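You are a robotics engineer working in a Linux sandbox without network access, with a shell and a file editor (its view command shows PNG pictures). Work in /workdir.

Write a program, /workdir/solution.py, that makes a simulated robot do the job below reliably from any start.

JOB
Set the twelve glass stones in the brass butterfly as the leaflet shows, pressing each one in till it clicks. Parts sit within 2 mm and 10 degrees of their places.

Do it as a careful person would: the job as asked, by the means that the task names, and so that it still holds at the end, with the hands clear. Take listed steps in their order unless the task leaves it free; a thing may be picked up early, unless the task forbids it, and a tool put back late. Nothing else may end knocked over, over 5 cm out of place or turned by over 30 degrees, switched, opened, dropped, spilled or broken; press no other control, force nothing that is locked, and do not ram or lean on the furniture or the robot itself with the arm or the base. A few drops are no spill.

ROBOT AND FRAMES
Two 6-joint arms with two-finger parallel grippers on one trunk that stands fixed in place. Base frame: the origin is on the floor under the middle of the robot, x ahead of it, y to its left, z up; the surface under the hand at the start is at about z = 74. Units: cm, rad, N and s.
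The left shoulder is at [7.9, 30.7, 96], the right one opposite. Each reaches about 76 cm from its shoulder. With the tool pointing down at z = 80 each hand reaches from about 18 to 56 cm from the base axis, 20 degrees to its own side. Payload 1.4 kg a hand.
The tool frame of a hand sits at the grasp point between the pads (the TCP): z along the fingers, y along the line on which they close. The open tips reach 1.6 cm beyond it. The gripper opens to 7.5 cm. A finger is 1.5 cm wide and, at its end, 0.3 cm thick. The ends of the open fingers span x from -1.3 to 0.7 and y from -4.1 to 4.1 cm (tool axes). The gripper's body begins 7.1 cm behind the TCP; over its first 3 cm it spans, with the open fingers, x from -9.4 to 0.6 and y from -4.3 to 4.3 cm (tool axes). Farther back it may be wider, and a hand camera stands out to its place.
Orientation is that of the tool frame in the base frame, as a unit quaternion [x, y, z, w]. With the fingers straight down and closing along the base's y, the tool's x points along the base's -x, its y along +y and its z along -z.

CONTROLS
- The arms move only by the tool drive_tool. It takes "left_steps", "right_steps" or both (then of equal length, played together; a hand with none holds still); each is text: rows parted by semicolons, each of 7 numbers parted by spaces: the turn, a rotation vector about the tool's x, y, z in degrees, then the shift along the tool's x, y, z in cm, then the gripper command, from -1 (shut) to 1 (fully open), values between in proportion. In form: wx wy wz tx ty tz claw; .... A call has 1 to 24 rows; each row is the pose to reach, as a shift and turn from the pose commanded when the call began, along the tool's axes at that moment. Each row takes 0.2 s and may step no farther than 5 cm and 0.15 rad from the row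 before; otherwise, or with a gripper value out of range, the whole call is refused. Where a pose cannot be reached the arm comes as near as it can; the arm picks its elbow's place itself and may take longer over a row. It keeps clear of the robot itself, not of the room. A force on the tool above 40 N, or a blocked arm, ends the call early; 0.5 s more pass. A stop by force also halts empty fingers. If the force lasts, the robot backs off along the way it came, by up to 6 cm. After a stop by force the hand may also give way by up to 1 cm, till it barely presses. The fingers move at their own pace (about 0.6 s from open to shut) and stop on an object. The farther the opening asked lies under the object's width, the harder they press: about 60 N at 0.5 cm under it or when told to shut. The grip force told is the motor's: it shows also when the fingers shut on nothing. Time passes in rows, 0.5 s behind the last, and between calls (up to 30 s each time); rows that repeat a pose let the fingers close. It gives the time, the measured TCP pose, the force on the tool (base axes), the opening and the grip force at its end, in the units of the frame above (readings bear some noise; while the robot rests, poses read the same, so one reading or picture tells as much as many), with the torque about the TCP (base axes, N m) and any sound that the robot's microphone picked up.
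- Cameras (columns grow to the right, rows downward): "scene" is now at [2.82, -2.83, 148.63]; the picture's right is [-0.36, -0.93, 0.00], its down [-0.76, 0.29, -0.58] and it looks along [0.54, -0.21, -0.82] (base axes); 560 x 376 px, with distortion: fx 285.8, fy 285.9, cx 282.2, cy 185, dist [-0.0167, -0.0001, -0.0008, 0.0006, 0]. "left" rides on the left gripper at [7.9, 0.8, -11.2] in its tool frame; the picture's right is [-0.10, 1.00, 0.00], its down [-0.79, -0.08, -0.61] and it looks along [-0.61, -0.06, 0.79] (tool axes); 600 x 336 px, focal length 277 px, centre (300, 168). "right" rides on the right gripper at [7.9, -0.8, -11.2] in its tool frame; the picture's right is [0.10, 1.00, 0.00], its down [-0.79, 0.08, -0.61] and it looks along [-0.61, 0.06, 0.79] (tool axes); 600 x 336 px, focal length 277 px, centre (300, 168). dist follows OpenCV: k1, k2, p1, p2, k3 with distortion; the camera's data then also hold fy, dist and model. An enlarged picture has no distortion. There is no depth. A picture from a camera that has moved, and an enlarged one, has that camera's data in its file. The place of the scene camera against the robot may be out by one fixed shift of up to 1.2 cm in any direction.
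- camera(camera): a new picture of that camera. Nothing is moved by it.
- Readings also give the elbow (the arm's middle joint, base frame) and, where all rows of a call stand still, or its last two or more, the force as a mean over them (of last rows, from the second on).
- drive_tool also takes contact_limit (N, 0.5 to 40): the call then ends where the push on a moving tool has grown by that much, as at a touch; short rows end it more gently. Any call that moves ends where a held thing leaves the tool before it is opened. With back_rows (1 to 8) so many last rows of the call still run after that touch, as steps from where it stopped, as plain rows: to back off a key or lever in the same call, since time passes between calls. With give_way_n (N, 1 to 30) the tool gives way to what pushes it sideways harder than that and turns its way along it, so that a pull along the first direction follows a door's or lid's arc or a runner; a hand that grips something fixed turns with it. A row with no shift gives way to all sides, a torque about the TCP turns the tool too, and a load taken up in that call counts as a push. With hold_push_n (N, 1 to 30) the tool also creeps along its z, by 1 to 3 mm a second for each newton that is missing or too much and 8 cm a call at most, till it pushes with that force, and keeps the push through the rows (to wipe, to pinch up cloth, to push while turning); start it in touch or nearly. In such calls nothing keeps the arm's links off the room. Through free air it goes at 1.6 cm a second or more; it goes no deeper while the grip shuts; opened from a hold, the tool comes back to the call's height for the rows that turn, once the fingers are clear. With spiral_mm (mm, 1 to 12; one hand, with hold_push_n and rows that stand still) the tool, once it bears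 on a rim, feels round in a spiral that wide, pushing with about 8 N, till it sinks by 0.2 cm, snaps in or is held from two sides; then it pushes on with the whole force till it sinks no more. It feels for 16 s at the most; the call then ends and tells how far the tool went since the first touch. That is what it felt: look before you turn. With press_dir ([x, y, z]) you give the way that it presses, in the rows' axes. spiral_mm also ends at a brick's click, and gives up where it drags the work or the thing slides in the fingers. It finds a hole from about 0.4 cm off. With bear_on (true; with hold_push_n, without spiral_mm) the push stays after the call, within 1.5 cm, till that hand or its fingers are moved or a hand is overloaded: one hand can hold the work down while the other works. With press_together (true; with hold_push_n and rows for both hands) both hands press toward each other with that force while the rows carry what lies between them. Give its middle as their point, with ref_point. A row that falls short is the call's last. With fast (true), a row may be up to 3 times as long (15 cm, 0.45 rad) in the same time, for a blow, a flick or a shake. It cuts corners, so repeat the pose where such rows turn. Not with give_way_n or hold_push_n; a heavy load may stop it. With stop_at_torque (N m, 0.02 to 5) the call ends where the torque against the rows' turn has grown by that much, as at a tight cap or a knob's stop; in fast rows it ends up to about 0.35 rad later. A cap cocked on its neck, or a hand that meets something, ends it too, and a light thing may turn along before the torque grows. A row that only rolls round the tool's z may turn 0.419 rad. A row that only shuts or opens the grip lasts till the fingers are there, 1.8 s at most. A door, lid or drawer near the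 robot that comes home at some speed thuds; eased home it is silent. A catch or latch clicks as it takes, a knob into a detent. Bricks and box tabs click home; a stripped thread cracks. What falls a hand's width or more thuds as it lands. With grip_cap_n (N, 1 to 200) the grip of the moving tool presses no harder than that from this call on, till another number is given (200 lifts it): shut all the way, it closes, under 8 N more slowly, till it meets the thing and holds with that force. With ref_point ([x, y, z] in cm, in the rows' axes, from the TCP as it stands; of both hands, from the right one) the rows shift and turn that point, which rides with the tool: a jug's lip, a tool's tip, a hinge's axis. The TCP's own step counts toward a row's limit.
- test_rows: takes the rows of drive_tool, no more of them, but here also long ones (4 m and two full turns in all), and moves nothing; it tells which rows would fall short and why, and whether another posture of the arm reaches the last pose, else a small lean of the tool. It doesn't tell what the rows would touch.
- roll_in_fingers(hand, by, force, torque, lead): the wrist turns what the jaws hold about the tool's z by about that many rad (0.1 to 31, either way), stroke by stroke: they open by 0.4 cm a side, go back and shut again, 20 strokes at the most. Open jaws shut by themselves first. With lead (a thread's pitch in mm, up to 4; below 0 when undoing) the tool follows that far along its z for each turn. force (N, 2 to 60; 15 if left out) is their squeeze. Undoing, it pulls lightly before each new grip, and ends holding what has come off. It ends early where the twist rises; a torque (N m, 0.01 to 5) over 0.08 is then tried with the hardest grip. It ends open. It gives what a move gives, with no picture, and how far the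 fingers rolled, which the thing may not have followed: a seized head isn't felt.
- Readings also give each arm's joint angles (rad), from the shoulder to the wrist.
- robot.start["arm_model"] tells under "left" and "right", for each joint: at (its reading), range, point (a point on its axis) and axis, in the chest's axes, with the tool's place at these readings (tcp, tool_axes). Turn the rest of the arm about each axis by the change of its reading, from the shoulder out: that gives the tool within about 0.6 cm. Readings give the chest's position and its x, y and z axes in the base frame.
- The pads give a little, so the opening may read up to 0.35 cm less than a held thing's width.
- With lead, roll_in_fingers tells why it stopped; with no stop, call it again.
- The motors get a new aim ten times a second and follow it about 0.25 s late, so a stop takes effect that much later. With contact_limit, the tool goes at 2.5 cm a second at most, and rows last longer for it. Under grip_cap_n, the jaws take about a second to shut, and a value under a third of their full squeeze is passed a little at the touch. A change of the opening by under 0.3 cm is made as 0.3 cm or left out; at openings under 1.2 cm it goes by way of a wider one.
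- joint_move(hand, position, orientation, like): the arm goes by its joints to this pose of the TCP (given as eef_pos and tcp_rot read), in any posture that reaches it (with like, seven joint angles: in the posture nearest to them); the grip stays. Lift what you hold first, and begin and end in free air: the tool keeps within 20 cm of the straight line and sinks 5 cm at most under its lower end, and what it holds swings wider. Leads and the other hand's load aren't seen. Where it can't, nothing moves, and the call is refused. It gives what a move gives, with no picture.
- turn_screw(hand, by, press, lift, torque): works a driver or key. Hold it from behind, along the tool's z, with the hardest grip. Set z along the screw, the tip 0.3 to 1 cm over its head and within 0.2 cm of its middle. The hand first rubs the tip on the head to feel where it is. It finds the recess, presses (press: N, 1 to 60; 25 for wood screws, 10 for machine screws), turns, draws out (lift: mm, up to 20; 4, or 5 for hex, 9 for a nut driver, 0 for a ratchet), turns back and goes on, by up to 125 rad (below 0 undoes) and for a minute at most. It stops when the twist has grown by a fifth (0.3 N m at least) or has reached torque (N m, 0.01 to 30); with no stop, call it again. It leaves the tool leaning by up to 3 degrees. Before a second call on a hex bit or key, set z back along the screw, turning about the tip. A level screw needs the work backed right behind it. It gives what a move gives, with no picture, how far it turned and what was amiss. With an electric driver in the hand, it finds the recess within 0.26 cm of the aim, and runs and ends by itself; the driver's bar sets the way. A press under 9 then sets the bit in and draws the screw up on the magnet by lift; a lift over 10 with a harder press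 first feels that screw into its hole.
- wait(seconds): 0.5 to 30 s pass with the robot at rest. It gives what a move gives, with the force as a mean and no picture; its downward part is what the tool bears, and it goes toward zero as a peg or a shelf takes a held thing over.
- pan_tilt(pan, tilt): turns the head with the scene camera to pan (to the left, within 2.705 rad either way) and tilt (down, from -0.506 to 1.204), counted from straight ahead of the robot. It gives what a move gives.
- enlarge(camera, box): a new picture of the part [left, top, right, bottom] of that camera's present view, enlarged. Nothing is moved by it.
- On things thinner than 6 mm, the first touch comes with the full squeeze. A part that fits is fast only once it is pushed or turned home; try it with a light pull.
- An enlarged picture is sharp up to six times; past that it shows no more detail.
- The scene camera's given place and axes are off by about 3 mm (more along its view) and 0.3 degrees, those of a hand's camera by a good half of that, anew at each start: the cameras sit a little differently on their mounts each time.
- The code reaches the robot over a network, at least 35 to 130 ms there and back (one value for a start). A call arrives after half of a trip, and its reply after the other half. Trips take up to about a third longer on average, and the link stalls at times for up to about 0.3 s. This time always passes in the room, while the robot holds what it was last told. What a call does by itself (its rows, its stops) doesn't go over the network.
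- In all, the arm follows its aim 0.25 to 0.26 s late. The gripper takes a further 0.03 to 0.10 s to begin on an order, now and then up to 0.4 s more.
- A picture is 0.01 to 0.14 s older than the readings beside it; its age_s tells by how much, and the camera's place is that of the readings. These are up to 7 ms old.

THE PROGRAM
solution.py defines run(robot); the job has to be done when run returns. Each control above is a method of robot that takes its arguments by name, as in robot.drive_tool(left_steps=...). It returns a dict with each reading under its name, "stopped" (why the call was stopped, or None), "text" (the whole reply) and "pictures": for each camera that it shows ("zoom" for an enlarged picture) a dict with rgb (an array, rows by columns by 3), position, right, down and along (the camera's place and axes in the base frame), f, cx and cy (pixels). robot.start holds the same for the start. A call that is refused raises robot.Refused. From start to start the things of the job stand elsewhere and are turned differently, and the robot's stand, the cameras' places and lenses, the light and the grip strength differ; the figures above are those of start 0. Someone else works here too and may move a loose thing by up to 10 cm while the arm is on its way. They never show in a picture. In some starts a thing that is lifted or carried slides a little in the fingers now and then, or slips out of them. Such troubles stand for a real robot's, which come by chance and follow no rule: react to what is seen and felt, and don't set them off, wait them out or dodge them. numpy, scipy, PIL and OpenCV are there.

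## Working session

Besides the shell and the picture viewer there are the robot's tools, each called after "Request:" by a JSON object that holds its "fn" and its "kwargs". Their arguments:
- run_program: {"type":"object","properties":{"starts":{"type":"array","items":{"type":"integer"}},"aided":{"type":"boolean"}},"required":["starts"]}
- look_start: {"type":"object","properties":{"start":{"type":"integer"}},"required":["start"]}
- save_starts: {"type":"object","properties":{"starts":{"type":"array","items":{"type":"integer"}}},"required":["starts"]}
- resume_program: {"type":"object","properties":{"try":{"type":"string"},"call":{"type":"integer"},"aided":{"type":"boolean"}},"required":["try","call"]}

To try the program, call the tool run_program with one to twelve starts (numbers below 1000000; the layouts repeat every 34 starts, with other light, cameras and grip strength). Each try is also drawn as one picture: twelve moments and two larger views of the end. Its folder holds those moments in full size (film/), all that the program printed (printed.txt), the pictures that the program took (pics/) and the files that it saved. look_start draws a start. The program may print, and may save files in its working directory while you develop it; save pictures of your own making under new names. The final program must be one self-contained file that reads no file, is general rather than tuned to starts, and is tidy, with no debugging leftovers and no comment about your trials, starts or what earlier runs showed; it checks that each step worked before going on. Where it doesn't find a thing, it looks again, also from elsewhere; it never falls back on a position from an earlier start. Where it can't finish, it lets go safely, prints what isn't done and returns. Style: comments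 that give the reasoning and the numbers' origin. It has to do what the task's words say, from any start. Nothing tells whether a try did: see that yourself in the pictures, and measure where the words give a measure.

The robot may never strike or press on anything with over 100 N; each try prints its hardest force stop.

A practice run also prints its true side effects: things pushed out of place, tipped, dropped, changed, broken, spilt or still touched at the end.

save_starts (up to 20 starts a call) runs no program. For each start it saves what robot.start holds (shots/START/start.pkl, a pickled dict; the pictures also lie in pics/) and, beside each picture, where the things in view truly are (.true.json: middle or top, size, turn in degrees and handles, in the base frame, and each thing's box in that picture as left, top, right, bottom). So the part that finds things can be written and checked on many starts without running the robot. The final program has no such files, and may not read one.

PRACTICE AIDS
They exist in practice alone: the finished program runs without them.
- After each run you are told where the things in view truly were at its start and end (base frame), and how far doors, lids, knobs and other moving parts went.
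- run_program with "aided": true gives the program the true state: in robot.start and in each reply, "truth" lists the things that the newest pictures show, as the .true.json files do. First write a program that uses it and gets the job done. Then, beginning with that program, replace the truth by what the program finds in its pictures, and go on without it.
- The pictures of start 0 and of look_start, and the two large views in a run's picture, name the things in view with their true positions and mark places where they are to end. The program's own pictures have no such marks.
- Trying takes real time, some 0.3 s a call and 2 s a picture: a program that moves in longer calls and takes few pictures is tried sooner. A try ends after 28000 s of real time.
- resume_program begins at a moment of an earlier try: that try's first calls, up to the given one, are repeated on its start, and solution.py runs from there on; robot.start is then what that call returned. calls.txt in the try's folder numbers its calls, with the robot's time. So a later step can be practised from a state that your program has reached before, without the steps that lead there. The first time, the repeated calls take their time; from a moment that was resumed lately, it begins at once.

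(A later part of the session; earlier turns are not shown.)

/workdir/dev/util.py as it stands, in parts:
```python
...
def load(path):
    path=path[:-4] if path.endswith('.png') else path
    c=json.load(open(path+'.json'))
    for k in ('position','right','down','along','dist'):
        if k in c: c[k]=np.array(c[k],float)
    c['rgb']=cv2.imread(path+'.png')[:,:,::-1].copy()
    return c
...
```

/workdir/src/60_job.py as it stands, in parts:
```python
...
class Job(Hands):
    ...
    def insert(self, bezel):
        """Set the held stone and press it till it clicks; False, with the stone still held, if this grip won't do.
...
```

Request:
{"fn": "run_program", "kwargs": {"starts": [119,126,127,128], "aided": true}}

```text
start 119: the program ran to its end; ended at 1692 s after 1144 calls; force stops 0; side effects: none; picture: runs/045_start119/film.png
truly, at the start (base frame, cm): brass butterfly middle [55.9, -7.1, 74.3], turned -95.0 degrees; oval purple stone middle [35.0, -34.6, 74.7], turned -155.0 degrees; long black stone middle [53.3, -14.7, 75.0], turned 139.0 degrees; large round blue stone middle [52.9, 12.8, 74.7], turned 160.0 degrees; large round blue stone middle [60.2, -27.3, 74.7], turned 10.0 degrees; square pink stone middle [46.9, -11.5, 75.0], turned -30.0 degrees; square pink stone middle [40.3, -6.7, 75.5], turned -16.0 degrees; medium round red stone middle [45.9, -7.8, 74.9], turned 37.0 degrees; medium round red stone middle [27.4, -3.3, 74.7], turned -168.0 degrees; six-sided green stone middle [42.4, -2.6, 74.7], turned -147.0 degrees; six-sided green stone middle [56.7, -5.2, 75.0], turned 161.0 degrees; small round white stone middle [27.2, -10.7, 74.7], turned -100.0 degrees; small round white stone middle [36.5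, -4.3, 75.5], turned -77.0 degrees; brass candle holder middle [38.7, 22.5, 75.6], turned -90.0 degrees; daisy figure middle [44.7, 22.5, 77.1], turned -90.0 degrees; brass candle holder middle [38.7, 27.8, 75.6], turned -90.0 degrees
truly, at the end (base frame, cm): brass butterfly middle [54.3, -6.4, 74.3], turned -92.0 degrees; oval purple stone middle [56.4, -6.5, 75.0], turned -92.0 degrees; long black stone middle [51.4, -6.2, 75.0], turned 88.0 degrees; large round blue stone middle [57.7, -1.3, 75.0], turned 130.0 degrees; large round blue stone middle [57.2, -11.7, 75.0], turned 20.0 degrees; square pink stone middle [60.0, -15.9, 75.1], turned -92.0 degrees; square pink stone middle [60.8, 2.7, 75.1], turned 179.0 degrees; medium round red stone middle [56.2, -15.8, 75.0], turned -70.0 degrees; medium round red stone middle [57.0, 2.8, 75.0], turned 151.0 degrees; six-sided green stone middle [50.8, -1.8, 75.0], turned -93.0 degrees; six-sided green stone middle [50.5, -10.6, 75.0], turned 148.0 degrees; small round white stone middle [47.3, -12.9, 75.0], turned -160.0 degrees; small round white stone middle [47.8, 0.7, 75.0], turned -80.0 degrees; pink mailer left front ear middle [31.5, -57.8, 74.1], turned to -0.0 degrees (shut 90.0, open 0.0); pink mailer front wall middle [31.4, -68.0, 74.1], turned to 0.0 degrees (shut 90.0, open 0.0); pink mailer left wall top middle [39.7, -53.0, 74.1], turned to -0.0 degrees (shut 90.0, open 0.0)
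truly, parts that move: pink mailer left front ear turns from 90 (shut) to 0 (open) degrees: -0 at the start, -0 to -0 on the way, -0 at the end; pink mailer front wall turns from 90 (shut) to 0 (open) degrees: 0 at the start, 0 to 0 on the way, 0 at the end; pink mailer left wall top turns from 90 (shut) to 0 (open) degrees: -0 at the start, -0 to -0 on the way, -0 at the end; pink mailer left inner wall turns from 90 (shut) to 0 (open) degrees: -0 at the start, -0 to -0 on the way, -0 at the end; pink mailer left outer wall turns from 90 (shut) to 0 (open) degrees: -0 at the start, -0 to -0 on the way, -0 at the end
0.16 0.05] [ 0.3 -0.4 -0. ]
#1134    settled 4 [-0.08 -0.02 -0.06] yaw -0.3
#1135   THUMB [-0.04  0.02  0.05]
#1136    press 10 False [-3.0, -1.3, 10.9] [-0.09 -0.12 -0.18]
#1137    press 16 False [-0.5, 0.0, 15.7] [-0.14 -0.2  -0.45]
#1138    press 22 False [0.4, 1.5, 19.5] [-0.33 -0.15 -0.68]
#1144 off home [-1.29  0.9  -0.  ]
All twelve stones are set.
------------------------------------------------------------------------------------------------------------------------------------------------------------------------------------------------------------------------------------------------------------------------------------------------------------------------------------------------------------------------------------------------------------------------------------------------------------------------------------------------------------------------------------------------------------------------------------------------------------------------------------------------------------------------------------------------------------------------------------------------------------------------------------------------------------------------------------------------------------------------------------------------------------------------------------------------------------------------------------------------------------------------------------------------------------------------------------------------------------------------------------------------------------------------------------------------------------------------------------------------------------------------------------------------------------------------------------------------------------------------------------------------------------------------------------------------------------------------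------------------------------------------------------------------------------------------------------------------------------------------------------------------------------------------------------------------------------------------------------------------------------------------------------------------------------------------------------------------------------------------------------------------------------------------------------------------------------------------------------------------------------------------------------------------------------------------------------------------------------------------------------------------------------------------------------------
END done 12 calls 1144 real 1829 cpu 157

start 126: the program ran to its end; ended at 1692 s after 1177 calls; force stops 0; side effects: none; picture: runs/045_start126/film.png
truly, at the start (base frame, cm): brass butterfly middle [49.8, 0.5, 74.3], turned -89.0 degrees; oval purple stone middle [45.1, -7.9, 75.0], turned -21.0 degrees; long black stone middle [30.6, 8.8, 75.5], turned -54.0 degrees; large round blue stone middle [48.6, 8.3, 75.0], turned -133.0 degrees; large round blue stone middle [24.5, -20.9, 75.2], turned -142.0 degrees; square pink stone middle [41.8, 9.1, 75.0], turned 114.0 degrees; square pink stone middle [46.2, -3.9, 75.3], turned -73.0 degrees; medium round red stone middle [22.5, -7.2, 74.7], turned -174.0 degrees; medium round red stone middle [51.8, -22.4, 74.7], turned -150.0 degrees; six-sided green stone middle [34.0, 17.4, 74.7], turned -76.0 degrees; six-sided green stone middle [42.4, -25.3, 74.7], turned -160.0 degrees; small round white stone middle [50.8, 21.3, 74.7], turned -64.0 degrees; small round white stone middle [47.7, 1.3, 75.4], turned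 -98.0 degrees; beige bead board middle [31.8, -4.7, 74.4], turned -92.0 degrees; brass candle holder middle [33.7, 27.5, 75.6], turned -90.0 degrees; daisy figure middle [39.7, 27.5, 77.1], turned -90.0 degrees
truly, at the end (base frame, cm): brass butterfly middle [44.9, 0.5, 74.3], turned -78.0 degrees; oval purple stone middle [47.0, 1.0, 75.0], turned -78.0 degrees; long black stone middle [42.1, -0.1, 75.0], turned -78.0 degrees; large round blue stone middle [46.9, 6.3, 75.0], turned -124.0 degrees; large round blue stone middle [49.1, -3.9, 75.0], turned -56.0 degrees; square pink stone middle [49.0, 10.9, 75.1], turned -170.0 degrees; square pink stone middle [52.8, -7.3, 75.1], turned -166.0 degrees; medium round red stone middle [45.2, 10.1, 75.0], turned -169.0 degrees; medium round red stone middle [49.1, -8.1, 75.0], turned -77.0 degrees; six-sided green stone middle [40.4, 4.1, 75.0], turned -78.0 degrees; six-sided green stone middle [42.2, -4.5, 75.0], turned -138.0 degrees; small round white stone middle [39.7, -7.5, 75.0], turned -100.0 degrees; small round white stone middle [36.9, 5.8, 75.0], turned -105.0 degrees; pink mailer left front ear middle [26.5, -52.8, 74.1], turned to -0.0 degrees (shut 90.0, open 0.0); pink mailer front wall middle [26.4, -63.0, 74.1], turned to 0.0 degrees (shut 90.0, open 0.0); brass candle holder middle [33.7, 43.4, 75.6], turned -90.0 degrees
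truly, parts that move: pink mailer front wall turns from 90 (shut) to 0 (open) degrees: 0 at the start, 0 to 0 on the way, 0 at the end; pink mailer left front ear turns from 90 (shut) to 0 (open) degrees: -0 at the start, -0 to -0 on the way, -0 at the end; pink mailer left outer wall turns from 90 (shut) to 0 (open) degrees: -0 at the start, -0 to -0 on the way, -0 at the end; pink mailer left wall top turns from 90 (shut) to 0 (open) degrees: -0 at the start, -0 to -0 on the way, -0 at the end; pink mailer left inner wall turns from 90 (shut) to 0 (open) degrees: -0 at the start, -0 to -0 on the way, -0 at the end; pink mailer left back ear turns from 90 (shut) to 0 (open) degrees: 0 at the start, 0 to 0 on the way, 0 at the end; pink mailer left lid wing turns from 90 (shut) to 0 (open) degrees: 0 at the start, 0 to 0 on the way, 0 at the end
1156    settled 3 [ 0.02 -0.06 -0.07] yaw 0.1
#1157    worked [-0.44 -0.09  0.01]
#1158    press 10 False [-2.9, 2.0, 10.7] [-0.37  0.27 -0.2 ]
#1159    press 16 True [0.9, 0.1, 17.2] [-0.45  0.27 -0.44]
#1160   attempt 0 clicked True stuck False
#1167 butterfly 0.68 818 [43.87  1.11 72.94] -78.12111050692876
#1177 off home None
All twelve stones are set.
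------------------------------------------------------------------------------------------------------------------------------------------------------------------------------------------------------------------------------------------------------------------------------------------------------------------------------------------------------------------------------------------------------------------------------------------------------------------------------------------------------------------------------------------------------------------------------------------------------------------------------------------------------------------------------------------------------------------------------------------------------------------------------------------------------------------------------------------------------------------------------------------------------------------------------------------------------------------------------------------------------------------------------------------------------------------------------------------------------------------------------------------------------------------------------------------------------------------------------------------------------------------------------------------------------------------------------------------------------------------------------------------------------------------------------------------------------------------------------------------------------------------------------------------------------------------------------------------------------------------------------------------------------------------------------------------------------------------------------------------------------------------------------------------------------------------------------------------------------------------------------------------------------------------------------------------------------------------------------------------------------------------------------------------------------------------------------------------------------------------------------------------------------------------------------------
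END done 12 calls 1177 real 1821 cpu 166

start 127: the program ran to its end; ended at 2308 s after 1616 calls; force stops 0; side effects: none; picture: runs/045_start127/film.png
truly, at the start (base frame, cm): brass butterfly middle [58.3, -13.8, 74.3], turned 91.0 degrees; oval purple stone middle [44.2, -17.2, 75.5], turned 116.0 degrees; long black stone middle [46.6, 8.9, 74.7], turned 167.0 degrees; large round blue stone middle [32.7, 7.0, 75.1], turned -15.0 degrees; large round blue stone middle [32.7, -13.1, 75.3], turned -102.0 degrees; square pink stone middle [60.4, -12.5, 75.3], turned 25.0 degrees; square pink stone middle [49.0, -18.6, 74.7], turned 26.0 degrees; medium round red stone middle [52.3, 7.1, 74.7], turned 101.0 degrees; medium round red stone middle [55.1, 2.3, 74.7], turned 39.0 degrees; six-sided green stone middle [45.5, 17.0, 74.7], turned 68.0 degrees; six-sided green stone middle [35.0, -27.3, 74.7], turned -161.0 degrees; small round white stone middle [65.5, 1.9, 74.7], turned -77.0 degrees; small round white stone middle [53.9, 11.0, 74.7], turned 117.0 degrees; brass candle holder middle [43.7, 43.4, 75.6], turned -90.0 degrees; brass candle holder middle [43.7, 38.1, 75.6], turned -90.0 degrees; beige bead board middle [39.4, -5.0, 74.4], turned -91.0 degrees
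truly, at the end (base frame, cm): brass butterfly middle [58.6, -14.0, 74.3], turned 92.0 degrees; oval purple stone middle [56.4, -14.1, 75.0], turned 92.0 degrees; long black stone middle [61.4, -13.9, 75.0], turned 91.0 degrees; large round blue stone middle [55.3, -8.9, 75.0], turned 114.0 degrees; large round blue stone middle [55.6, -19.3, 75.0], turned 3.0 degrees; square pink stone middle [52.7, -23.5, 75.1], turned 4.0 degrees; square pink stone middle [52.1, -4.9, 75.1], turned 1.0 degrees; medium round red stone middle [55.9, -4.8, 75.0], turned 91.0 degrees; medium round red stone middle [56.5, -23.4, 75.0], turned 4.0 degrees; six-sided green stone middle [62.4, -18.3, 75.0], turned 32.0 degrees; six-sided green stone middle [62.1, -9.5, 75.0], turned -88.0 degrees; small round white stone middle [65.6, -20.6, 75.0], turned -18.0 degrees; small round white stone middle [65.1, -7.0, 75.0], turned 114.0 degrees; pink mailer left front ear middle [36.5, -52.8, 74.1], turned to -0.0 degrees (shut 90.0, open 0.0); pink mailer front wall middle [36.4, -63.0, 74.1], turned to 0.0 degrees (shut 90.0, open 0.0); pink mailer right front ear middle [36.5, -73.3, 74.1], turned to -0.0 degrees (shut 90.0, open 0.0)
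truly, parts that move: pink mailer left front ear turns from 90 (shut) to 0 (open) degrees: -0 at the start, -0 to -0 on the way, -0 at the end; pink mailer front wall turns from 90 (shut) to 0 (open) degrees: 0 at the start, 0 to 0 on the way, 0 at the end; pink mailer right front ear turns from 90 (shut) to 0 (open) degrees: -0 at the start, -0 to -0 on the way, -0 at the end; pink mailer left inner wall turns from 90 (shut) to 0 (open) degrees: -0 at the start, -0 to -0 on the way, -0 at the end; pink mailer left outer wall turns from 90 (shut) to 0 (open) degrees: -0 at the start, -0 to -0 on the way, -0 at the end; pink mailer left wall top turns from 90 (shut) to 0 (open) degrees: -0 at the start, -0 to -0 on the way, -0 at the end
0.09 0.06] [-0.  -0.3  0.1]
#1605    settled 2 [ 0.08 -0.02  0.02] yaw 0.1
#1606   THUMB [-0.42 -0.15 -0.01]
#1607    press 10 False [-2.8, -1.1, 11.9] [-0.51 -0.22 -0.13]
#1608    press 16 False [0.4, 1.3, 17.8] [-0.62 -0.23 -0.23]
#1609    press 22 False [-1.6, -0.3, 23.8] [-0.93 -0.29 -0.46]
#1616 off home [ 0.27 -0.14  0.  ]
All twelve stones are set.
---------------------------------------------------------------------------------------------------------------------------------------------------------------------------------------------------------------------------------------------------------------------------------------------------------------------------------------------------------------------------------------------------------------------------------------------------------------------------------------------------------------------------------------------------------------------------------------------------------------------------------------------------------------------------------------------------------------------------------------------------------------------------------------------------------------------------------------------------------------------------------------------------------------------------------------------------------------------------------------------------------------------------------------------------------------------------------------------------------------------------------------------------------------------------------------------------------------------------------------------------------------------------------------------------------------------------------------------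---------------------------------------------------------------------------------------------------------------------------------------------------------------------------------------------------------------------------------------------------------------------------------------------------------------------------------------------------------------------------------------------------------------------------------------------------------------------------------------------------------------------------------------------------------------------------------------------------------------------------------------------------------------------------------------------------------------------------------------------------------------------------------------------------------------------------------------
END done 12 calls 1616 real 2574 cpu 198

start 128: the program ran to its end; ended at 2430 s after 1701 calls; force stops 0; side effects: fly stone9 is still touched; picture: runs/045_start128/film.png
truly, at the start (base frame, cm): brass butterfly middle [64.0, 2.2, 74.3], turned 91.0 degrees; oval purple stone middle [33.8, 4.2, 75.5], turned -113.0 degrees; long black stone middle [32.9, 27.6, 74.7], turned -14.0 degrees; large round blue stone middle [50.6, 24.7, 74.7], turned 45.0 degrees; large round blue stone middle [56.3, -16.5, 74.7], turned 131.0 degrees; square pink stone middle [49.7, 12.1, 74.7], turned 51.0 degrees; square pink stone middle [52.2, -9.7, 74.7], turned -167.0 degrees; medium round red stone middle [50.8, 3.6, 74.7], turned -111.0 degrees; medium round red stone middle [45.6, -6.0, 75.1], turned -122.0 degrees; six-sided green stone middle [42.2, -25.5, 74.7], turned 81.0 degrees; six-sided green stone middle [49.9, -20.0, 74.7], turned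 21.0 degrees; small round white stone middle [68.2, 18.2, 74.7], turned 32.0 degrees; small round white stone middle [61.5, -2.8, 75.2], turned 67.0 degrees; beige bead board middle [39.0, 2.4, 74.4], turned -93.0 degrees; brass candle holder middle [43.7, 32.5, 75.6], turned -90.0 degrees; bracelet box middle [49.7, -29.5, 74.9], turned -4.0 degrees
truly, at the end (base frame, cm): brass butterfly middle [48.8, -4.4, 74.3], turned 72.0 degrees; oval purple stone middle [46.7, -3.7, 75.1], turned -107.0 degrees; long black stone middle [51.5, -5.3, 75.1], turned -108.0 degrees; large round blue stone middle [47.3, 1.5, 75.0], turned 4.0 degrees; large round blue stone middle [44.2, -8.4, 75.1], turned 140.0 degrees; square pink stone middle [45.7, 6.3, 75.0], turned 72.0 degrees; square pink stone middle [40.1, -11.4, 75.1], turned 162.0 degrees; medium round red stone middle [49.3, 5.2, 75.0], turned -108.0 degrees; medium round red stone middle [43.7, -12.6, 75.1], turned -63.0 degrees; six-sided green stone middle [50.9, -9.7, 75.1], turned 12.0 degrees; six-sided green stone middle [53.6, -1.3, 75.0], turned -48.0 degrees; small round white stone middle [57.3, 0.0, 75.0], turned 5.0 degrees; small round white stone middle [53.2, -12.9, 75.1], turned 54.0 degrees; bracelet box middle [49.7, -29.5, 74.9], turned -4.0 degrees; beige bead board middle [35.1, 3.0, 74.4], turned -106.0 degrees; pink mailer left inner wall middle [44.7, -39.6, 74.1], turned to -0.0 degrees (shut 90.0, open 0.0)
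truly, parts that move: pink mailer front wall turns from 90 (shut) to 0 (open) degrees: 0 at the start, 0 to 0 on the way, 0 at the end; pink mailer left front ear turns from 90 (shut) to 0 (open) degrees: -0 at the start, -0 to -0 on the way, -0 at the end; pink mailer right front ear turns from 90 (shut) to 0 (open) degrees: -0 at the start, -0 to -0 on the way, -0 at the end; pink mailer left inner wall turns from 90 (shut) to 0 (open) degrees: -0 at the start, -0 to -0 on the way, -0 at the end; pink mailer left wall top turns from 90 (shut) to 0 (open) degrees: -0 at the start, -0 to -0 on the way, -0 at the end; pink mailer left outer wall turns from 90 (shut) to 0 (open) degrees: -0 at the start, -0 to -0 on the way, -0 at the end
^^^^^^^^^
  File "solution.py", line 934, in drive
    self.read(self.robot.drive_tool(**self.rows(rows[first:first + 24])))
              ~~~~~~~~~~~~~~~~~~~~~^^^^^^^^^^^^^^^^^^^^^^^^^^^^^^^^^^^^^
  File "solution.py", line 1979, in g
    if s.n>1700: raise RuntimeError('dev guard')
                 ^^^^^^^^^^^^^^^^^^^^^^^^^^^^^^^
RuntimeError: dev guard
---------------------------------------------------------------------------------------------------------------------------------------------------------------------------------------------------------------------------------------------------------------------------------------------------------------------------------------------------------------------------------------------------------------------------------------------------------------------------------------------------------------------------------------------------------------------------------------------------------------------------------------------------------------------------------------------------------------------------------------------------------------------------------------------------------------------------------------------------------------------------------------------------------------------------------------------------------------------------------------------------------------------------------------------------------------------------------------------------------------------------------------------------------------------------------------------------------------------------------------------------------------------------------------------------------------------------------------------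---------------------------------------------------------------------------------------------------------------------------------------------------------------------------------------------------------------------------------------------------------------------------------------------------------------------------------------------------------------------------------------------------------------------------------------------------------------------------------------------------------------------------------------------------------------------------------------------------------------------------------------------------------------------------------------------------------------------------------------------------------------------------------------------------------------------------------------
END done 11 calls 1701 real 2737 cpu 209
```

```bash
cd /workdir; for s in 119 126 127 128; do echo "#### $s"; grep -a 'PULL\|on purpose\|afresh\|>>\|drag by\|off home\|span' runs/045_start$s/printed.txt | cut -c1-130 | tr -s ' '; done
```

```text
#### 119
#16 span 63.9 -> 56.7 [-4. 2. 0.] turn 15 ['pink', 'green', 'red', 'black']
#118 drag by blue right cost 0.6
#213 PULL lift 3.0 rose 0.88 moved 0.05 [1.4, 0.9, -7.9]
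 PULL -> 0 True TRUE [48.9 -6. 75.6] 2
 (no press on purpose)
#260 PULL lift 3.0 rose 1.00 moved 0.98 [0.9, -0.6, -1.7]
 PULL -> 1 False TRUE [53.6 -5.6 76. ] 1
#329 PULL lift 3.0 rose 0.41 moved 0.04 [2.1, -2.0, -8.1]
 PULL -> 2 True TRUE [53.2 0.3 75.1] 0
 (offset on purpose)
 >> 438 ['heard: pop']
#441 PULL lift 3.0 rose 2.69 moved 2.53 [5.2, -2.6, -0.8]
 PULL -> 4 False TRUE [55. 5. 77.5] 0
 >> 463 ['heard: pop']
#465 PULL lift 3.0 rose 2.16 moved 2.02 [-0.1, 0.2, -2.0]
 PULL -> 4 False TRUE [54.1 5.6 77.1] 0
Looking afresh: the pink stone does not click in.
 >> 527 ['heard: pop']
#529 PULL lift 3.0 rose 2.72 moved 2.52 [1.4, -0.9, -2.2]
 PULL -> 4 False TRUE [53.2 6. 77.6] 1
 >> 551 ['heard: pop']
#553 PULL lift 3.0 rose 1.95 moved 1.76 [0.6, 0.6, -2.2]
 PULL -> 4 False TRUE [53.2 5.9 76.8] 0
Looking afresh: the pink stone does not click in.
 >> 617 ['heard: pop']
#619 PULL lift 3.0 rose 2.45 moved 2.17 [0.2, 0.7, -1.4]
 PULL -> 4 False TRUE [52.3 6.3 77.3] 0
#644 PULL lift 3.0 rose 0.83 moved 0.04 [1.5, -2.2, -7.5]
 >> 645 ['heard: pop']
 PULL -> 4 True TRUE [52.4 6.3 75.5] 1
 (no press on purpose)
#698 PULL lift 3.0 rose 1.17 moved 1.07 [3.7, 1.9, -1.8]
 PULL -> 5 False TRUE [ 57.7 -11.6 76.3] 1
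#759 PULL lift 3.0 rose 0.74 moved 0.08 [-1.6, -0.5, -6.5]
 PULL -> 6 True TRUE [47.9 4.8 75.4] 1
 (offset on purpose)
#845 PULL lift 3.0 rose 0.91 moved 0.03 [5.5, 3.6, -10.3]
 PULL -> 8 True TRUE [43. -2.1 75.5] 2
 (no press on purpose)
#893 PULL lift 3.0 rose 0.73 moved 0.67 [-2.1, 0.2, -1.8]
 PULL -> 9 False TRUE [ 45.6 -10.5 75.8] 1
#944 PULL lift 3.0 rose 0.82 moved 0.03 [1.9, 1.4, -8.2]
 PULL -> 10 True TRUE [38.7 -1.4 75.5] 1
 (offset on purpose)
#1048 PULL lift 3.0 rose 0.73 moved 0.04 [2.8, -1.1, -8.1]
 PULL -> 4 True TRUE [50. 5.5 75.4] 1
#1087 off home [-8.82 1.79 -0. ]
#1087 drag by black right cost 2.4
 >> 1103 ['heard: pop']
#1144 off home [-1.29 0.9 -0. ]
#### 126
#116 PULL lift 3.0 rose 0.61 moved 0.05 [2.8, 1.7, -7.1]
 PULL -> 0 True TRUE [46.1 0. 75.4] 2
 (no press on purpose)
#163 PULL lift 3.0 rose 1.02 moved 1.03 [-0.1, -0.2, -1.2]
 PULL -> 1 False TRUE [50.8 -0.2 76.1] 2
#229 PULL lift 3.0 rose 0.75 moved 0.05 [1.9, -2.5, -7.5]
 PULL -> 2 True TRUE [51.2 5.7 75.5] 2
 (offset on purpose)
#284 PULL lift 3.0 rose 0.75 moved 0.64 [4.3, 0.9, -2.0]
 PULL -> 3 False TRUE [51.4 -4.9 75.9] 13
#302 PULL lift 3.0 rose 1.04 moved 0.94 [0.8, 0.2, -2.2]
 PULL -> 3 False TRUE [49.9 -4.8 76.4] 16
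Looking afresh: the blue stone does not click in.
 >> 417 ['heard: pop']
#419 PULL lift 3.0 rose 1.56 moved 1.36 [0.9, -0.1, -2.1]
 PULL -> 4 False TRUE [53.6 10. 76.4] 0
 >> 438 ['heard: pop']
#440 PULL lift 3.0 rose 1.13 moved 0.95 [0.0, 0.2, -3.0]
 PULL -> 4 False TRUE [52.9 10.5 76. ] 1
Looking afresh: the pink stone does not click in.
 >> 516 ['heard: pop']
#518 PULL lift 3.0 rose 2.27 moved 2.11 [-0.3, 0.3, -2.4]
 PULL -> 4 False TRUE [52.4 10.8 77.1] 1
 >> 537 ['heard: pop']
#539 PULL lift 3.0 rose 0.72 moved 0.57 [0.2, -0.5, -2.2]
 PULL -> 4 False TRUE [52.2 10.8 75.6] 0
Looking afresh: the pink stone does not click in.
 >> 596 ['heard: pop']
#598 PULL lift 3.0 rose 1.55 moved 1.36 [-0.4, 0.4, -1.3]
 PULL -> 4 False TRUE [51.6 11.2 76.4] 1
 >> 615 ['heard: pop']
#618 PULL lift 3.0 rose 1.10 moved 0.92 [2.1, -1.2, -2.0]
 PULL -> 4 False TRUE [51.7 11.2 76. ] 0
Looking afresh: the pink stone does not click in.
 >> 673 ['heard: pop']
#675 PULL lift 3.0 rose 0.78 moved 0.56 [0.7, -0.7, -2.0]
 PULL -> 4 False TRUE [52.4 11. 75.6] 0
 >> 696 ['heard: pop']
#698 PULL lift 3.0 rose 2.71 moved 2.46 [1.3, -1.0, -0.1]
 PULL -> 4 False TRUE [51.7 11.4 77.5] 1
Looking afresh: the pink stone does not click in.
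#771 PULL lift 3.0 rose 0.74 moved 0.05 [5.2, -2.1, -8.6]
 PULL -> 4 True TRUE [50.8 11.9 75.4] 1
 (no press on purpose)
#838 PULL lift 3.0 rose 1.29 moved 1.23 [3.7, 0.7, -0.7]
 PULL -> 5 False TRUE [54.4 -6.6 76.4] 0
#897 PULL lift 3.0 rose 0.79 moved 0.02 [2.7, -1.4, -7.7]
 PULL -> 6 True TRUE [47.1 11.2 75.5] 1
Looking afresh: the red stone is no longer where it was seen.
 (offset on purpose)
#1008 PULL lift 3.0 rose 0.64 moved 0.06 [3.2, 1.6, -9.0]
 PULL -> 8 True TRUE [41.2 4.7 75.4] 2
 (no press on purpose)
#1060 PULL lift 3.0 rose 0.75 moved 0.77 [0.9, -0.3, -1.8]
 PULL -> 9 False TRUE [42.4 -4.2 75.8] 0
#1109 PULL lift 3.0 rose 0.81 moved 0.05 [2.1, -0.1, -8.0]
 PULL -> 10 True TRUE [36.8 5.3 75.6] 2
 (offset on purpose)
#1177 off home None
#### 127
#16 span 62.5 -> 58.7 [-3. -3. 0.] turn 0 ['pink']
#49 drag by blue right cost 0.6
#136 PULL lift 3.0 rose 0.21 moved 0.06 [3.5, 1.4, -7.7]
 PULL -> 0 True TRUE [ 57.6 -16.1 75. ] 0
 (no press on purpose)
#181 PULL lift 3.0 rose 1.14 moved 1.15 [1.4, 0.3, -1.9]
 PULL -> 1 False TRUE [ 52.3 -16.2 76.3] 1
#240 PULL lift 3.0 rose 0.44 moved 0.07 [-0.1, 0.4, -7.8]
 PULL -> 2 True TRUE [ 50.9 -21.3 75.4] 1
 (offset on purpose)
 >> 320 ['heard: pop']
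#323 PULL lift 3.0 rose 1.58 moved 1.52 [0.5, 0.3, -2.1]
 PULL -> 4 False TRUE [ 47.6 -25.5 76.6] 1
#344 PULL lift 3.0 rose 0.91 moved 0.03 [1.5, 0.8, -7.2]
 PULL -> 4 True TRUE [ 46.7 -25.5 75.9] 2
 (no press on purpose)
#396 PULL lift 3.0 rose 1.19 moved 1.24 [0.5, 0.8, -1.5]
 PULL -> 5 False TRUE [47.1 -7.4 76.3] 1
#495 PULL lift 3.0 rose 1.13 moved 0.11 [3.9, 1.7, -7.4]
 PULL -> 6 True TRUE [ 49.7 -26.2 76. ] 2
 (offset on purpose)
 >> 588 ['heard: pop']
#590 PULL lift 3.0 rose 2.09 moved 2.09 [-0.8, -0.4, -2.1]
 PULL -> 8 False TRUE [ 55.5 -21.9 77.1] 0
 >> 609 ['heard: pop']
#611 PULL lift 3.0 rose 1.86 moved 1.83 [3.1, 0.6, -1.7]
 PULL -> 8 False TRUE [ 55.3 -21.9 76.8] 0
Looking afresh: the green stone does not click in.
 >> 668 ['heard: pop']
#670 PULL lift 3.0 rose 1.19 moved 1.12 [-0.4, 0.1, -2.1]
 PULL -> 8 False TRUE [ 55. -22.1 76.2] 0
 >> 687 ['heard: pop']
#689 PULL lift 3.0 rose 0.98 moved 0.99 [5.5, 1.3, -2.4]
 PULL -> 8 False TRUE [ 54.6 -22.1 75.9] 1
Looking afresh: the green stone does not click in.
 >> 770 ['heard: pop']
#772 PULL lift 3.0 rose 1.62 moved 1.55 [2.1, -0.2, -2.2]
 PULL -> 8 False TRUE [ 54.7 -22.1 76.5] 0
 >> 795 ['heard: pop']
#797 PULL lift 3.0 rose 1.57 moved 1.51 [2.1, -0.9, -2.0]
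 PULL -> 8 False TRUE [ 54.7 -22.1 76.5] 0
Looking afresh: the green stone does not click in.
 >> 860 ['heard: pop']
#862 PULL lift 3.0 rose 2.20 moved 2.18 [-0.4, 0.3, -1.2]
 PULL -> 8 False TRUE [ 54.8 -22.1 77.2] 0
 >> 882 ['heard: pop']
#884 PULL lift 3.0 rose 1.87 moved 1.79 [0.5, 0.2, -1.4]
 PULL -> 8 False TRUE [ 54.6 -22.1 76.8] 0
Looking afresh: the green stone does not click in.
 >> 954 ['heard: pop']
#956 PULL lift 3.0 rose 1.56 moved 1.52 [-1.5, 0.1, -2.5]
 PULL -> 8 False TRUE [ 54.1 -22.3 76.5] 1
 >> 976 ['heard: pop']
#978 PULL lift 3.0 rose 1.90 moved 1.84 [5.8, 0.4, -2.8]
 PULL -> 8 False TRUE [ 54.4 -22.3 76.9] 0
Looking afresh: the green stone does not click in.
 >> 1035 ['heard: pop']
#1037 PULL lift 3.0 rose 2.06 moved 2.03 [3.1, 1.3, -1.8]
 PULL -> 8 False TRUE [ 54.7 -22.3 77. ] 1
 >> 1056 ['heard: pop']
#1058 PULL lift 3.0 rose 0.90 moved 0.88 [0.0, -0.4, -2.9]
 PULL -> 8 False TRUE [ 53.6 -22.4 75.8] 2
Looking afresh: the green stone does not click in.
 >> 1122 ['heard: pop']
#1124 PULL lift 3.0 rose 1.62 moved 1.56 [0.9, 0.7, -2.0]
 PULL -> 8 False TRUE [ 53.8 -22.4 76.6] 1
 >> 1147 ['heard: pop']
#1149 PULL lift 3.0 rose 1.99 moved 1.92 [-2.9, 0.1, -2.0]
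 PULL -> 8 False TRUE [ 54.1 -22.4 76.9] 0
Looking afresh: the green stone does not click in.
 >> 1216 ['heard: pop']
#1218 PULL lift 3.0 rose 2.68 moved 2.62 [0.6, 0.2, -1.7]
 PULL -> 8 False TRUE [ 53.7 -22.4 77.7] 0
 >> 1238 ['heard: pop']
#1240 PULL lift 3.0 rose 1.69 moved 1.62 [-0.5, 0.4, -2.4]
 PULL -> 8 False TRUE [ 53.3 -22.7 76.6] 0
Looking afresh: the green stone does not click in.
 (no press on purpose)
#1296 PULL lift 3.0 rose 0.71 moved 0.66 [3.6, 0.4, -0.9]
 PULL -> 9 False TRUE [ 54.4 -14. 75.8] 1
#1381 PULL lift 3.0 rose 0.50 moved 0.05 [0.8, 0.2, -8.0]
 PULL -> 10 True TRUE [ 55.1 -26. 75.4] 1
 (offset on purpose)
#1531 PULL lift 3.0 rose 0.30 moved 0.04 [1.8, 1.0, -10.2]
 PULL -> 8 True TRUE [ 51.7 -23.4 75.2] 1
#1564 off home [-9.35 -4.72 0. ]
#1564 drag by blue right cost 2.6
#1616 off home [ 0.27 -0.14 0. ]
#### 128
#17 span 69.8 -> 61.5 [-8. -3. 0.] turn 0 ['pink', 'pink', 'red']
#113 drag by pink right cost 1.6
#148 span 63.4 -> 61.2 [-2. 1. 0.] turn 0 []
#148 drag by blue right cost 0.7
#219 PULL lift 3.0 rose 0.34 moved 0.13 [0.3, -0.4, -7.4]
 PULL -> 0 True TRUE [58.3 -0.2 75. ] 1
 (no press on purpose)
#269 PULL lift 3.0 rose 0.80 moved 0.76 [3.9, 1.3, -1.2]
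 PULL -> 1 False TRUE [53.1 0. 75.9] 1
#346 PULL lift 3.0 rose 0.86 moved 0.06 [-2.8, -1.2, -6.9]
 PULL -> 2 True TRUE [51.3 -5.5 75.7] 2
 (offset on purpose)
#441 PULL lift 3.0 rose 0.71 moved 0.05 [2.4, 1.0, -7.8]
 PULL -> 4 True TRUE [47.6 -9.6 75.6] 1
 (no press on purpose)
#494 PULL lift 3.0 rose 1.24 moved 1.21 [2.1, -1.9, -1.3]
 PULL -> 5 False TRUE [48.5 9.2 76.4] 1
#554 PULL lift 3.0 rose 0.70 moved 0.04 [0.5, 1.4, -7.3]
 PULL -> 6 True TRUE [50.4 -9.7 75.5] 1
 (offset on purpose)
 >> 646 ['heard: pop']
#648 PULL lift 3.0 rose 2.49 moved 2.46 [2.5, 1.4, -2.4]
 PULL -> 8 False TRUE [56.5 -5.5 77.3] 0
 >> 663 ['heard: pop']
#665 PULL lift 3.0 rose 0.71 moved 0.60 [3.0, 1.0, -1.5]
 PULL -> 8 False TRUE [56.1 -6. 75.6] 0
Looking afresh: the green stone does not click in.
 >> 723 ['heard: pop']
#725 PULL lift 3.0 rose 1.50 moved 1.41 [-0.1, -0.4, -1.9]
 PULL -> 8 False TRUE [55.9 -6.1 76.4] 0
 >> 746 ['heard: pop']
#748 PULL lift 3.0 rose 1.69 moved 1.56 [-2.8, -1.6, -2.1]
 PULL -> 8 False TRUE [55.6 -6.2 76.6] 0
Looking afresh: the green stone does not click in.
 >> 803 ['heard: pop']
#806 PULL lift 3.0 rose 1.55 moved 1.40 [8.1, 4.3, -2.7]
 PULL -> 8 False TRUE [55.4 -6.5 76.4] 1
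 >> 827 ['heard: pop']
#829 PULL lift 3.0 rose 2.32 moved 2.21 [3.7, 1.6, -2.1]
 PULL -> 8 False TRUE [55.4 -6.4 77.2] 0
Looking afresh: the green stone does not click in.
 >> 887 ['heard: pop']
#889 PULL lift 3.0 rose 1.64 moved 1.55 [-1.3, -1.0, -1.2]
 PULL -> 8 False TRUE [55.1 -6.7 76.5] 0
 >> 911 ['heard: pop']
#913 PULL lift 3.0 rose 2.12 moved 1.97 [-0.6, -0.6, -1.7]
 PULL -> 8 False TRUE [54.8 -6.9 77. ] 1
Looking afresh: the green stone does not click in.
 >> 983 ['heard: pop']
#985 PULL lift 3.0 rose 1.14 moved 1.10 [-2.7, -2.5, -0.7]
 PULL -> 8 False TRUE [54.5 -7.1 76.1] 1
 >> 1007 ['heard: pop']
#1009 PULL lift 3.0 rose 1.34 moved 1.24 [-0.8, -0.5, -1.2]
 PULL -> 8 False TRUE [54.4 -7.2 76.2] 0
Looking afresh: the green stone does not click in.
 >> 1068 ['heard: pop']
#1070 PULL lift 3.0 rose 2.11 moved 2.05 [1.7, 0.7, -1.7]
 PULL -> 8 False TRUE [54.3 -7.2 77. ] 0
 >> 1091 ['heard: pop']
#1093 PULL lift 3.0 rose 2.12 moved 2.03 [4.1, 1.7, -1.3]
 PULL -> 8 False TRUE [54. -7.5 77.1] 0
Looking afresh: the green stone does not click in.
 >> 1152 ['heard: pop']
#1154 PULL lift 3.0 rose 1.09 moved 0.95 [1.3, 0.7, -1.6]
 PULL -> 8 False TRUE [53.7 -7.7 76. ] 0
 >> 1178 ['heard: pop']
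#1180 PULL lift 3.0 rose 2.23 moved 2.16 [2.9, 1.8, -0.8]
 PULL -> 8 False TRUE [53.8 -7.7 77.1] 0
Looking afresh: the green stone does not click in.
 >> 1237 ['heard: pop']
#1239 PULL lift 3.0 rose 1.64 moved 1.58 [1.2, 0.0, -2.5]
 PULL -> 8 False TRUE [53.2 -8. 76.5] 0
 >> 1259 ['heard: pop']
#1261 PULL lift 3.0 rose 2.33 moved 2.30 [-0.3, -0.4, -1.4]
 PULL -> 8 False TRUE [53.1 -8.1 77.3] 0
Looking afresh: the green stone does not click in.
 (no press on purpose)
#1317 PULL lift 3.0 rose 0.91 moved 0.87 [-5.0, -3.6, -0.8]
 PULL -> 9 False TRUE [54.7 0.2 76.1] 0
#1374 PULL lift 3.0 rose 0.54 moved 0.02 [4.5, 1.5, -7.8]
 PULL -> 10 True TRUE [ 54.2 -12. 75.4] 1
 (offset on purpose)
#1524 PULL lift 3.0 rose 1.30 moved 1.19 [3.7, 2.1, -0.2]
 PULL -> 8 False TRUE [52.2 -8.8 76.6] 1
 >> 1545 ['heard: pop']
#1547 PULL lift 3.0 rose 1.92 moved 1.81 [0.1, -0.5, -1.0]
 PULL -> 8 False TRUE [51.8 -8.9 76.8] 0
Looking afresh: the green stone does not click in.
 >> 1619 ['heard: pop']
#1621 PULL lift 3.0 rose 2.58 moved 2.55 [0.9, 0.8, -1.6]
 PULL -> 8 False TRUE [51.7 -9.2 77.5] 1
 >> 1644 ['heard: pop']
#1646 PULL lift 3.0 rose 1.53 moved 1.39 [-0.3, -0.2, -3.1]
 PULL -> 8 False TRUE [51.1 -9.6 76.4] 0
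Looking afresh: the green stone does not click in.
 r=fast(arm,bezel); print(' PULL ->',bezel,r,truth(None,BEZELS[bezel][0],job.seat(bezel))); return r
```

View /workdir/runs/045_start128/film.png

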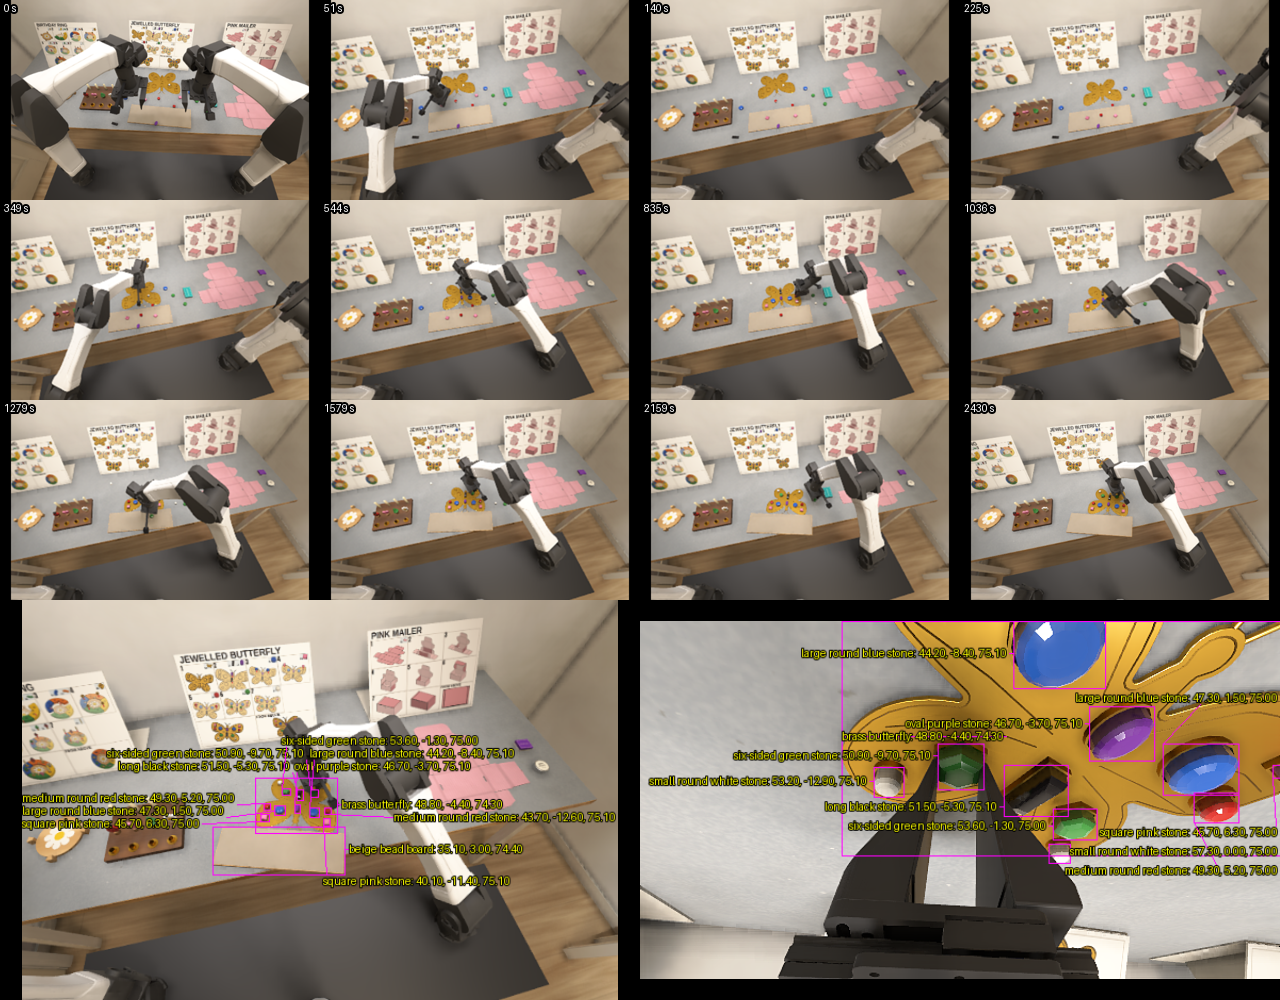

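```bash
cd /workdir; awk '/^#644 /,/^#67[0-9] /' runs/045_start119/printed.txt | cut -c1-150 | tr -s ' ' | head -30; echo ...; grep -a -n 'bezel 4\|brass\|stone pink' runs/045_start119/printed.txt | cut -c1-120 | tail -12; awk '/^#1087 off/,0' runs/045_start119/printed.txt | cut -c1-150 | tr -s ' ' | head -30
```

```text
#644 sight 600 [-0.58 0.36 0.68] [1. 0. 1.3]
#644 PULL lift 3.0 rose 0.83 moved 0.04 [1.5, -2.2, -7.5]
 >> 645 ['heard: pop']
 PULL -> 4 True TRUE [52.4 6.3 75.5] 1
#645 attempt 1 clicked False stuck True
#651 sight 728 [-0.03 0.04 0.12] [-0.1 -0.1 0.1]
#653 settled 1 [ 0.12 -0.01 0.03] yaw -0.2
#654 THUMB [-1.18 0.6 -1.14]
#655 press 10 False [1.8, -0.4, 8.8] [-1.29 0.57 -1.38]
#656 press 16 False [-2.7, 0.9, 13.5] [-1.45 0.7 -1.61]
#657 press 22 False [2.6, -1.0, 19.5] [-1.6 0.68 -1.8 ]
#658 press 27 False [1.2, -1.0, 24.4] [-1.87 0.72 -2.06]
#659 press 31 False [1.9, -1.1, 26.8] [-1.96 0.8 -2.31]
#663 == bezel 5 pink
#669 found pink [ 45.91 -21.89 73.78] tilt 1 score 0.96 rival 0.62 TRUE [ 45.8 -21.7 74.7] 0
#670 grasp cost 0.0 lean 20 q [0.21 0.56 2.02 0.11 0.01 0.05] width 1.8
...
3:#16   stone pink [40.83 -6.83] 0.96
4:#16   stone pink [ 47.17 -11.5 ] 0.96
62:#151   stone pink [ 46.   -21.67] 0.98
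64:#151   stone pink [40.83 -6.83] 0.96
204:#403 == bezel 4 pink
248:#487   stone pink [45.83 11.83] 0.98
249:#487   stone pink [ 46.   -21.67] 0.98
302:#576   stone pink [ 46.   -21.67] 0.98
303:#576   stone pink [40.   13.67] 0.97
555:#1007   bezel 4 brass 0.67
556:#1007   stone pink [56.5  5.5] 0.96
561:#1007 == bezel 4 pink
#1087 off home [-8.82 1.79 -0. ]
#1087 drag by black right cost 2.4
#1092 sight 560 [-0.2 0.25 -0.07] [ 0.4 -0.1 0.1]
#1099 settled 6 [-0.07 -0.04 0.11] yaw -0.0
#1101 width 3.81 of 3.84
 >> 1103 ['heard: pop']
#1103 lag [ 2.77 -0.6 -0. ] [-0. -0. -1.5]
#1104 lag [ 2.36 -0.59 -0. ] [ 1.47 -0.32 -1.5 ]
#1105 lag [ 0.96 -0.49 -0. ] [ 2.92 -0.68 -1.5 ]
#1106 lag [ 0.58 -0.37 -0. ] [ 3.88 -1.17 -1.5 ]
#1106 lag [ 0.58 -0.37 -0. ] [ 3.88 -1.17 -1.5 ]
#1113 butterfly 0.7 832 [54.48 -6.38 73.43] -92.32501383110558
#1129 sight 646 [0.41 0.16 0.05] [ 0.3 -0.4 -0. ]
#1134 settled 4 [-0.08 -0.02 -0.06] yaw -0.3
#1135 THUMB [-0.04 0.02 0.05]
#1136 press 10 False [-3.0, -1.3, 10.9] [-0.09 -0.12 -0.18]
#1137 press 16 False [-0.5, 0.0, 15.7] [-0.14 -0.2 -0.45]
#1138 press 22 False [0.4, 1.5, 19.5] [-0.33 -0.15 -0.68]
#1144 off home [-1.29 0.9 -0. ]
All twelve stones are set.
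------------------------------------------------------------------------------------------------------------------------------------------------------
END done 12 calls 1144 real 1829 cpu 157
```

```bash
cd /workdir; cat > dev/u14.py <<'E'
import pickle,re,sys,glob
for d in sorted(glob.glob('runs/%s_start*'%sys.argv[1])):
    L=pickle.load(open(glob.glob(d+'/**/log.pkl',recursive=True)[0],'rb'))
    for l in open(d+'/printed.txt'):
        m=re.match(r'#(\d+) +PULL lift \S+ rose (\S+) moved (\S+)',l)
        if not m: continue
        n=int(m[1]); i=n-3; seq=[]
        while L[i][0]=='drive_tool': seq.insert(0,L[i]); i-=1
        side='right' if 'right_steps' in seq[0][1] else 'left'
        z0=L[i-2][2][side+'_eef_pos'][2]; f0=L[i-2][2][side+'_force'][2]
        pop=any(s[2].get('heard') for s in seq)
        print(d[-3:],n,'POP ' if pop else 'fast' if float(m[3])<.4 else 'free','f0 %.1f'%f0,' '.join('%.2f/%.1f'%(s[2][side+'_eef_pos'][2]-z0,s[2][side+'_force'][2]) for s in seq))
E
python3 dev/u14.py 045 | sort -k3,3 -s | awk '$3!="POP" || c++%3==0'
```

```text
119 441 POP  f0 1.3 0.26/-3.8 0.32/-5.3 0.35/-6.6 0.56/-2.4 2.67/-0.8
119 553 POP  f0 6.2 0.29/-4.6 0.33/-5.5 0.36/-7.0 1.94/-2.2
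126 440 POP  f0 2.1 0.21/-5.5 0.25/-4.4 1.11/-3.0
126 598 POP  f0 3.0 0.30/-5.8 0.36/-5.6 1.54/-1.3
126 698 POP  f0 5.0 0.39/-5.8 0.39/-6.6 0.55/-7.9 0.60/-8.4 2.70/-0.1
127 611 POP  f0 1.3 0.09/-5.2 0.12/-6.9 1.86/-1.7
127 772 POP  f0 2.8 0.12/-4.9 0.13/-6.8 1.63/-2.2
127 884 POP  f0 4.4 0.09/-2.9 0.15/-6.0 1.87/-1.4
127 1037 POP  f0 3.0 0.12/-5.2 0.14/-5.3 2.05/-1.8
127 1149 POP  f0 5.0 0.12/-4.2 0.16/-6.5 1.98/-2.0
128 648 POP  f0 -0.2 0.17/-5.5 0.21/-6.3 0.23/-7.4 0.45/-7.5 2.49/-2.4
128 748 POP  f0 3.0 0.20/-4.6 0.24/-5.6 1.69/-2.1
128 889 POP  f0 4.3 0.20/-4.1 0.32/-7.0 1.64/-1.2
128 1009 POP  f0 4.7 0.24/-5.2 1.34/-1.2
128 1154 POP  f0 4.1 0.18/-4.9 1.09/-1.6
128 1261 POP  f0 2.7 0.14/-4.6 0.23/-6.4 0.21/-7.6 2.33/-1.4
128 1646 POP  f0 4.4 0.21/-5.1 0.26/-7.5 1.53/-3.1
119 213 fast f0 1.7 0.24/-6.0 0.31/-6.4 0.44/-7.5 0.77/-7.9
119 329 fast f0 1.7 0.18/-4.9 0.25/-4.7 0.28/-5.3 0.25/-5.2 0.33/-8.1
119 644 fast f0 6.1 0.33/-4.7 0.37/-4.9 0.43/-6.1 0.58/-7.4 0.78/-7.5
119 759 fast f0 1.8 0.30/-6.5 0.30/-5.8 0.39/-6.1 0.50/-7.4 0.63/-6.5
119 845 fast f0 3.4 0.24/-6.4 0.29/-6.8 0.37/-8.3 0.60/-8.5 0.82/-10.3
119 944 fast f0 1.0 0.23/-6.1 0.27/-6.5 0.44/-7.8 0.74/-8.2
119 1048 fast f0 2.9 0.30/-3.7 0.33/-6.0 0.42/-7.2 0.69/-8.1
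126 116 fast f0 1.5 0.14/-5.6 0.14/-6.6 0.21/-7.3 0.42/-7.3 0.55/-7.1
126 229 fast f0 1.1 0.20/-4.2 0.23/-6.0 0.29/-7.3 0.43/-7.7 0.69/-7.5
126 771 fast f0 4.0 0.29/-5.0 0.36/-5.9 0.46/-6.0 0.72/-8.6
126 897 fast f0 2.5 0.24/-5.8 0.35/-5.7 0.64/-7.1 0.78/-7.7
126 1008 fast f0 1.3 0.12/-5.6 0.18/-7.0 0.24/-8.0 0.37/-8.1 0.58/-9.0
126 1109 fast f0 1.4 0.18/-4.5 0.20/-5.9 0.30/-7.2 0.63/-7.3 0.75/-8.0
127 136 fast f0 -0.3 0.12/-3.4 0.10/-5.8 0.16/-6.5 0.19/-6.9 0.26/-7.7
127 240 fast f0 0.8 0.08/-5.0 0.12/-7.9 0.11/-8.0 0.29/-9.1 0.47/-7.8
127 344 fast f0 2.7 0.09/-6.1 0.24/-6.4 0.57/-7.5 0.94/-7.2
127 495 fast f0 2.2 0.13/-4.9 0.16/-6.7 0.41/-8.4 0.64/-8.1 1.17/-7.4
127 1381 fast f0 0.3 0.07/-3.8 0.15/-5.2 0.18/-6.2 0.36/-7.0 0.54/-8.0
127 1531 fast f0 3.4 0.13/-6.5 0.12/-6.2 0.19/-8.7 0.19/-8.6 0.33/-10.2
128 219 fast f0 1.9 0.20/-4.4 0.28/-5.3 0.28/-5.1 0.34/-6.0 0.33/-7.4
128 346 fast f0 2.4 0.13/-5.8 0.24/-6.0 0.44/-6.9 0.87/-6.9
128 441 fast f0 2.8 0.15/-5.0 0.36/-6.5 0.51/-6.4 0.71/-7.8
128 554 fast f0 1.8 0.21/-5.2 0.20/-4.9 0.35/-7.4 0.42/-7.4 0.71/-7.3
128 1374 fast f0 2.1 0.20/-4.0 0.20/-3.9 0.26/-6.0 0.32/-6.5 0.55/-7.8
119 260 free f0 0.6 0.54/-2.3 0.95/-1.7
119 698 free f0 0.9 0.49/-2.6 1.15/-1.8
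119 893 free f0 0.7 0.70/-1.8
126 163 free f0 0.5 0.45/-2.7 1.00/-1.2
126 284 free f0 2.9 0.75/-2.0
126 302 free f0 1.7 0.57/-2.7 1.02/-2.2
126 838 free f0 -0.4 0.69/-1.8 1.28/-0.7
126 1060 free f0 0.5 0.73/-1.8
127 181 free f0 0.1 0.58/-2.7 1.15/-1.9
127 396 free f0 1.1 0.58/-1.9 1.20/-1.5
127 1296 free f0 2.2 0.71/-0.9
128 269 free f0 1.1 0.57/-1.6 0.80/-1.2
128 494 free f0 1.2 0.67/-2.0 1.24/-1.3
128 1317 free f0 1.0 0.52/-1.7 0.91/-0.8
128 1524 free f0 3.7 0.39/-2.6 1.30/-0.2
```

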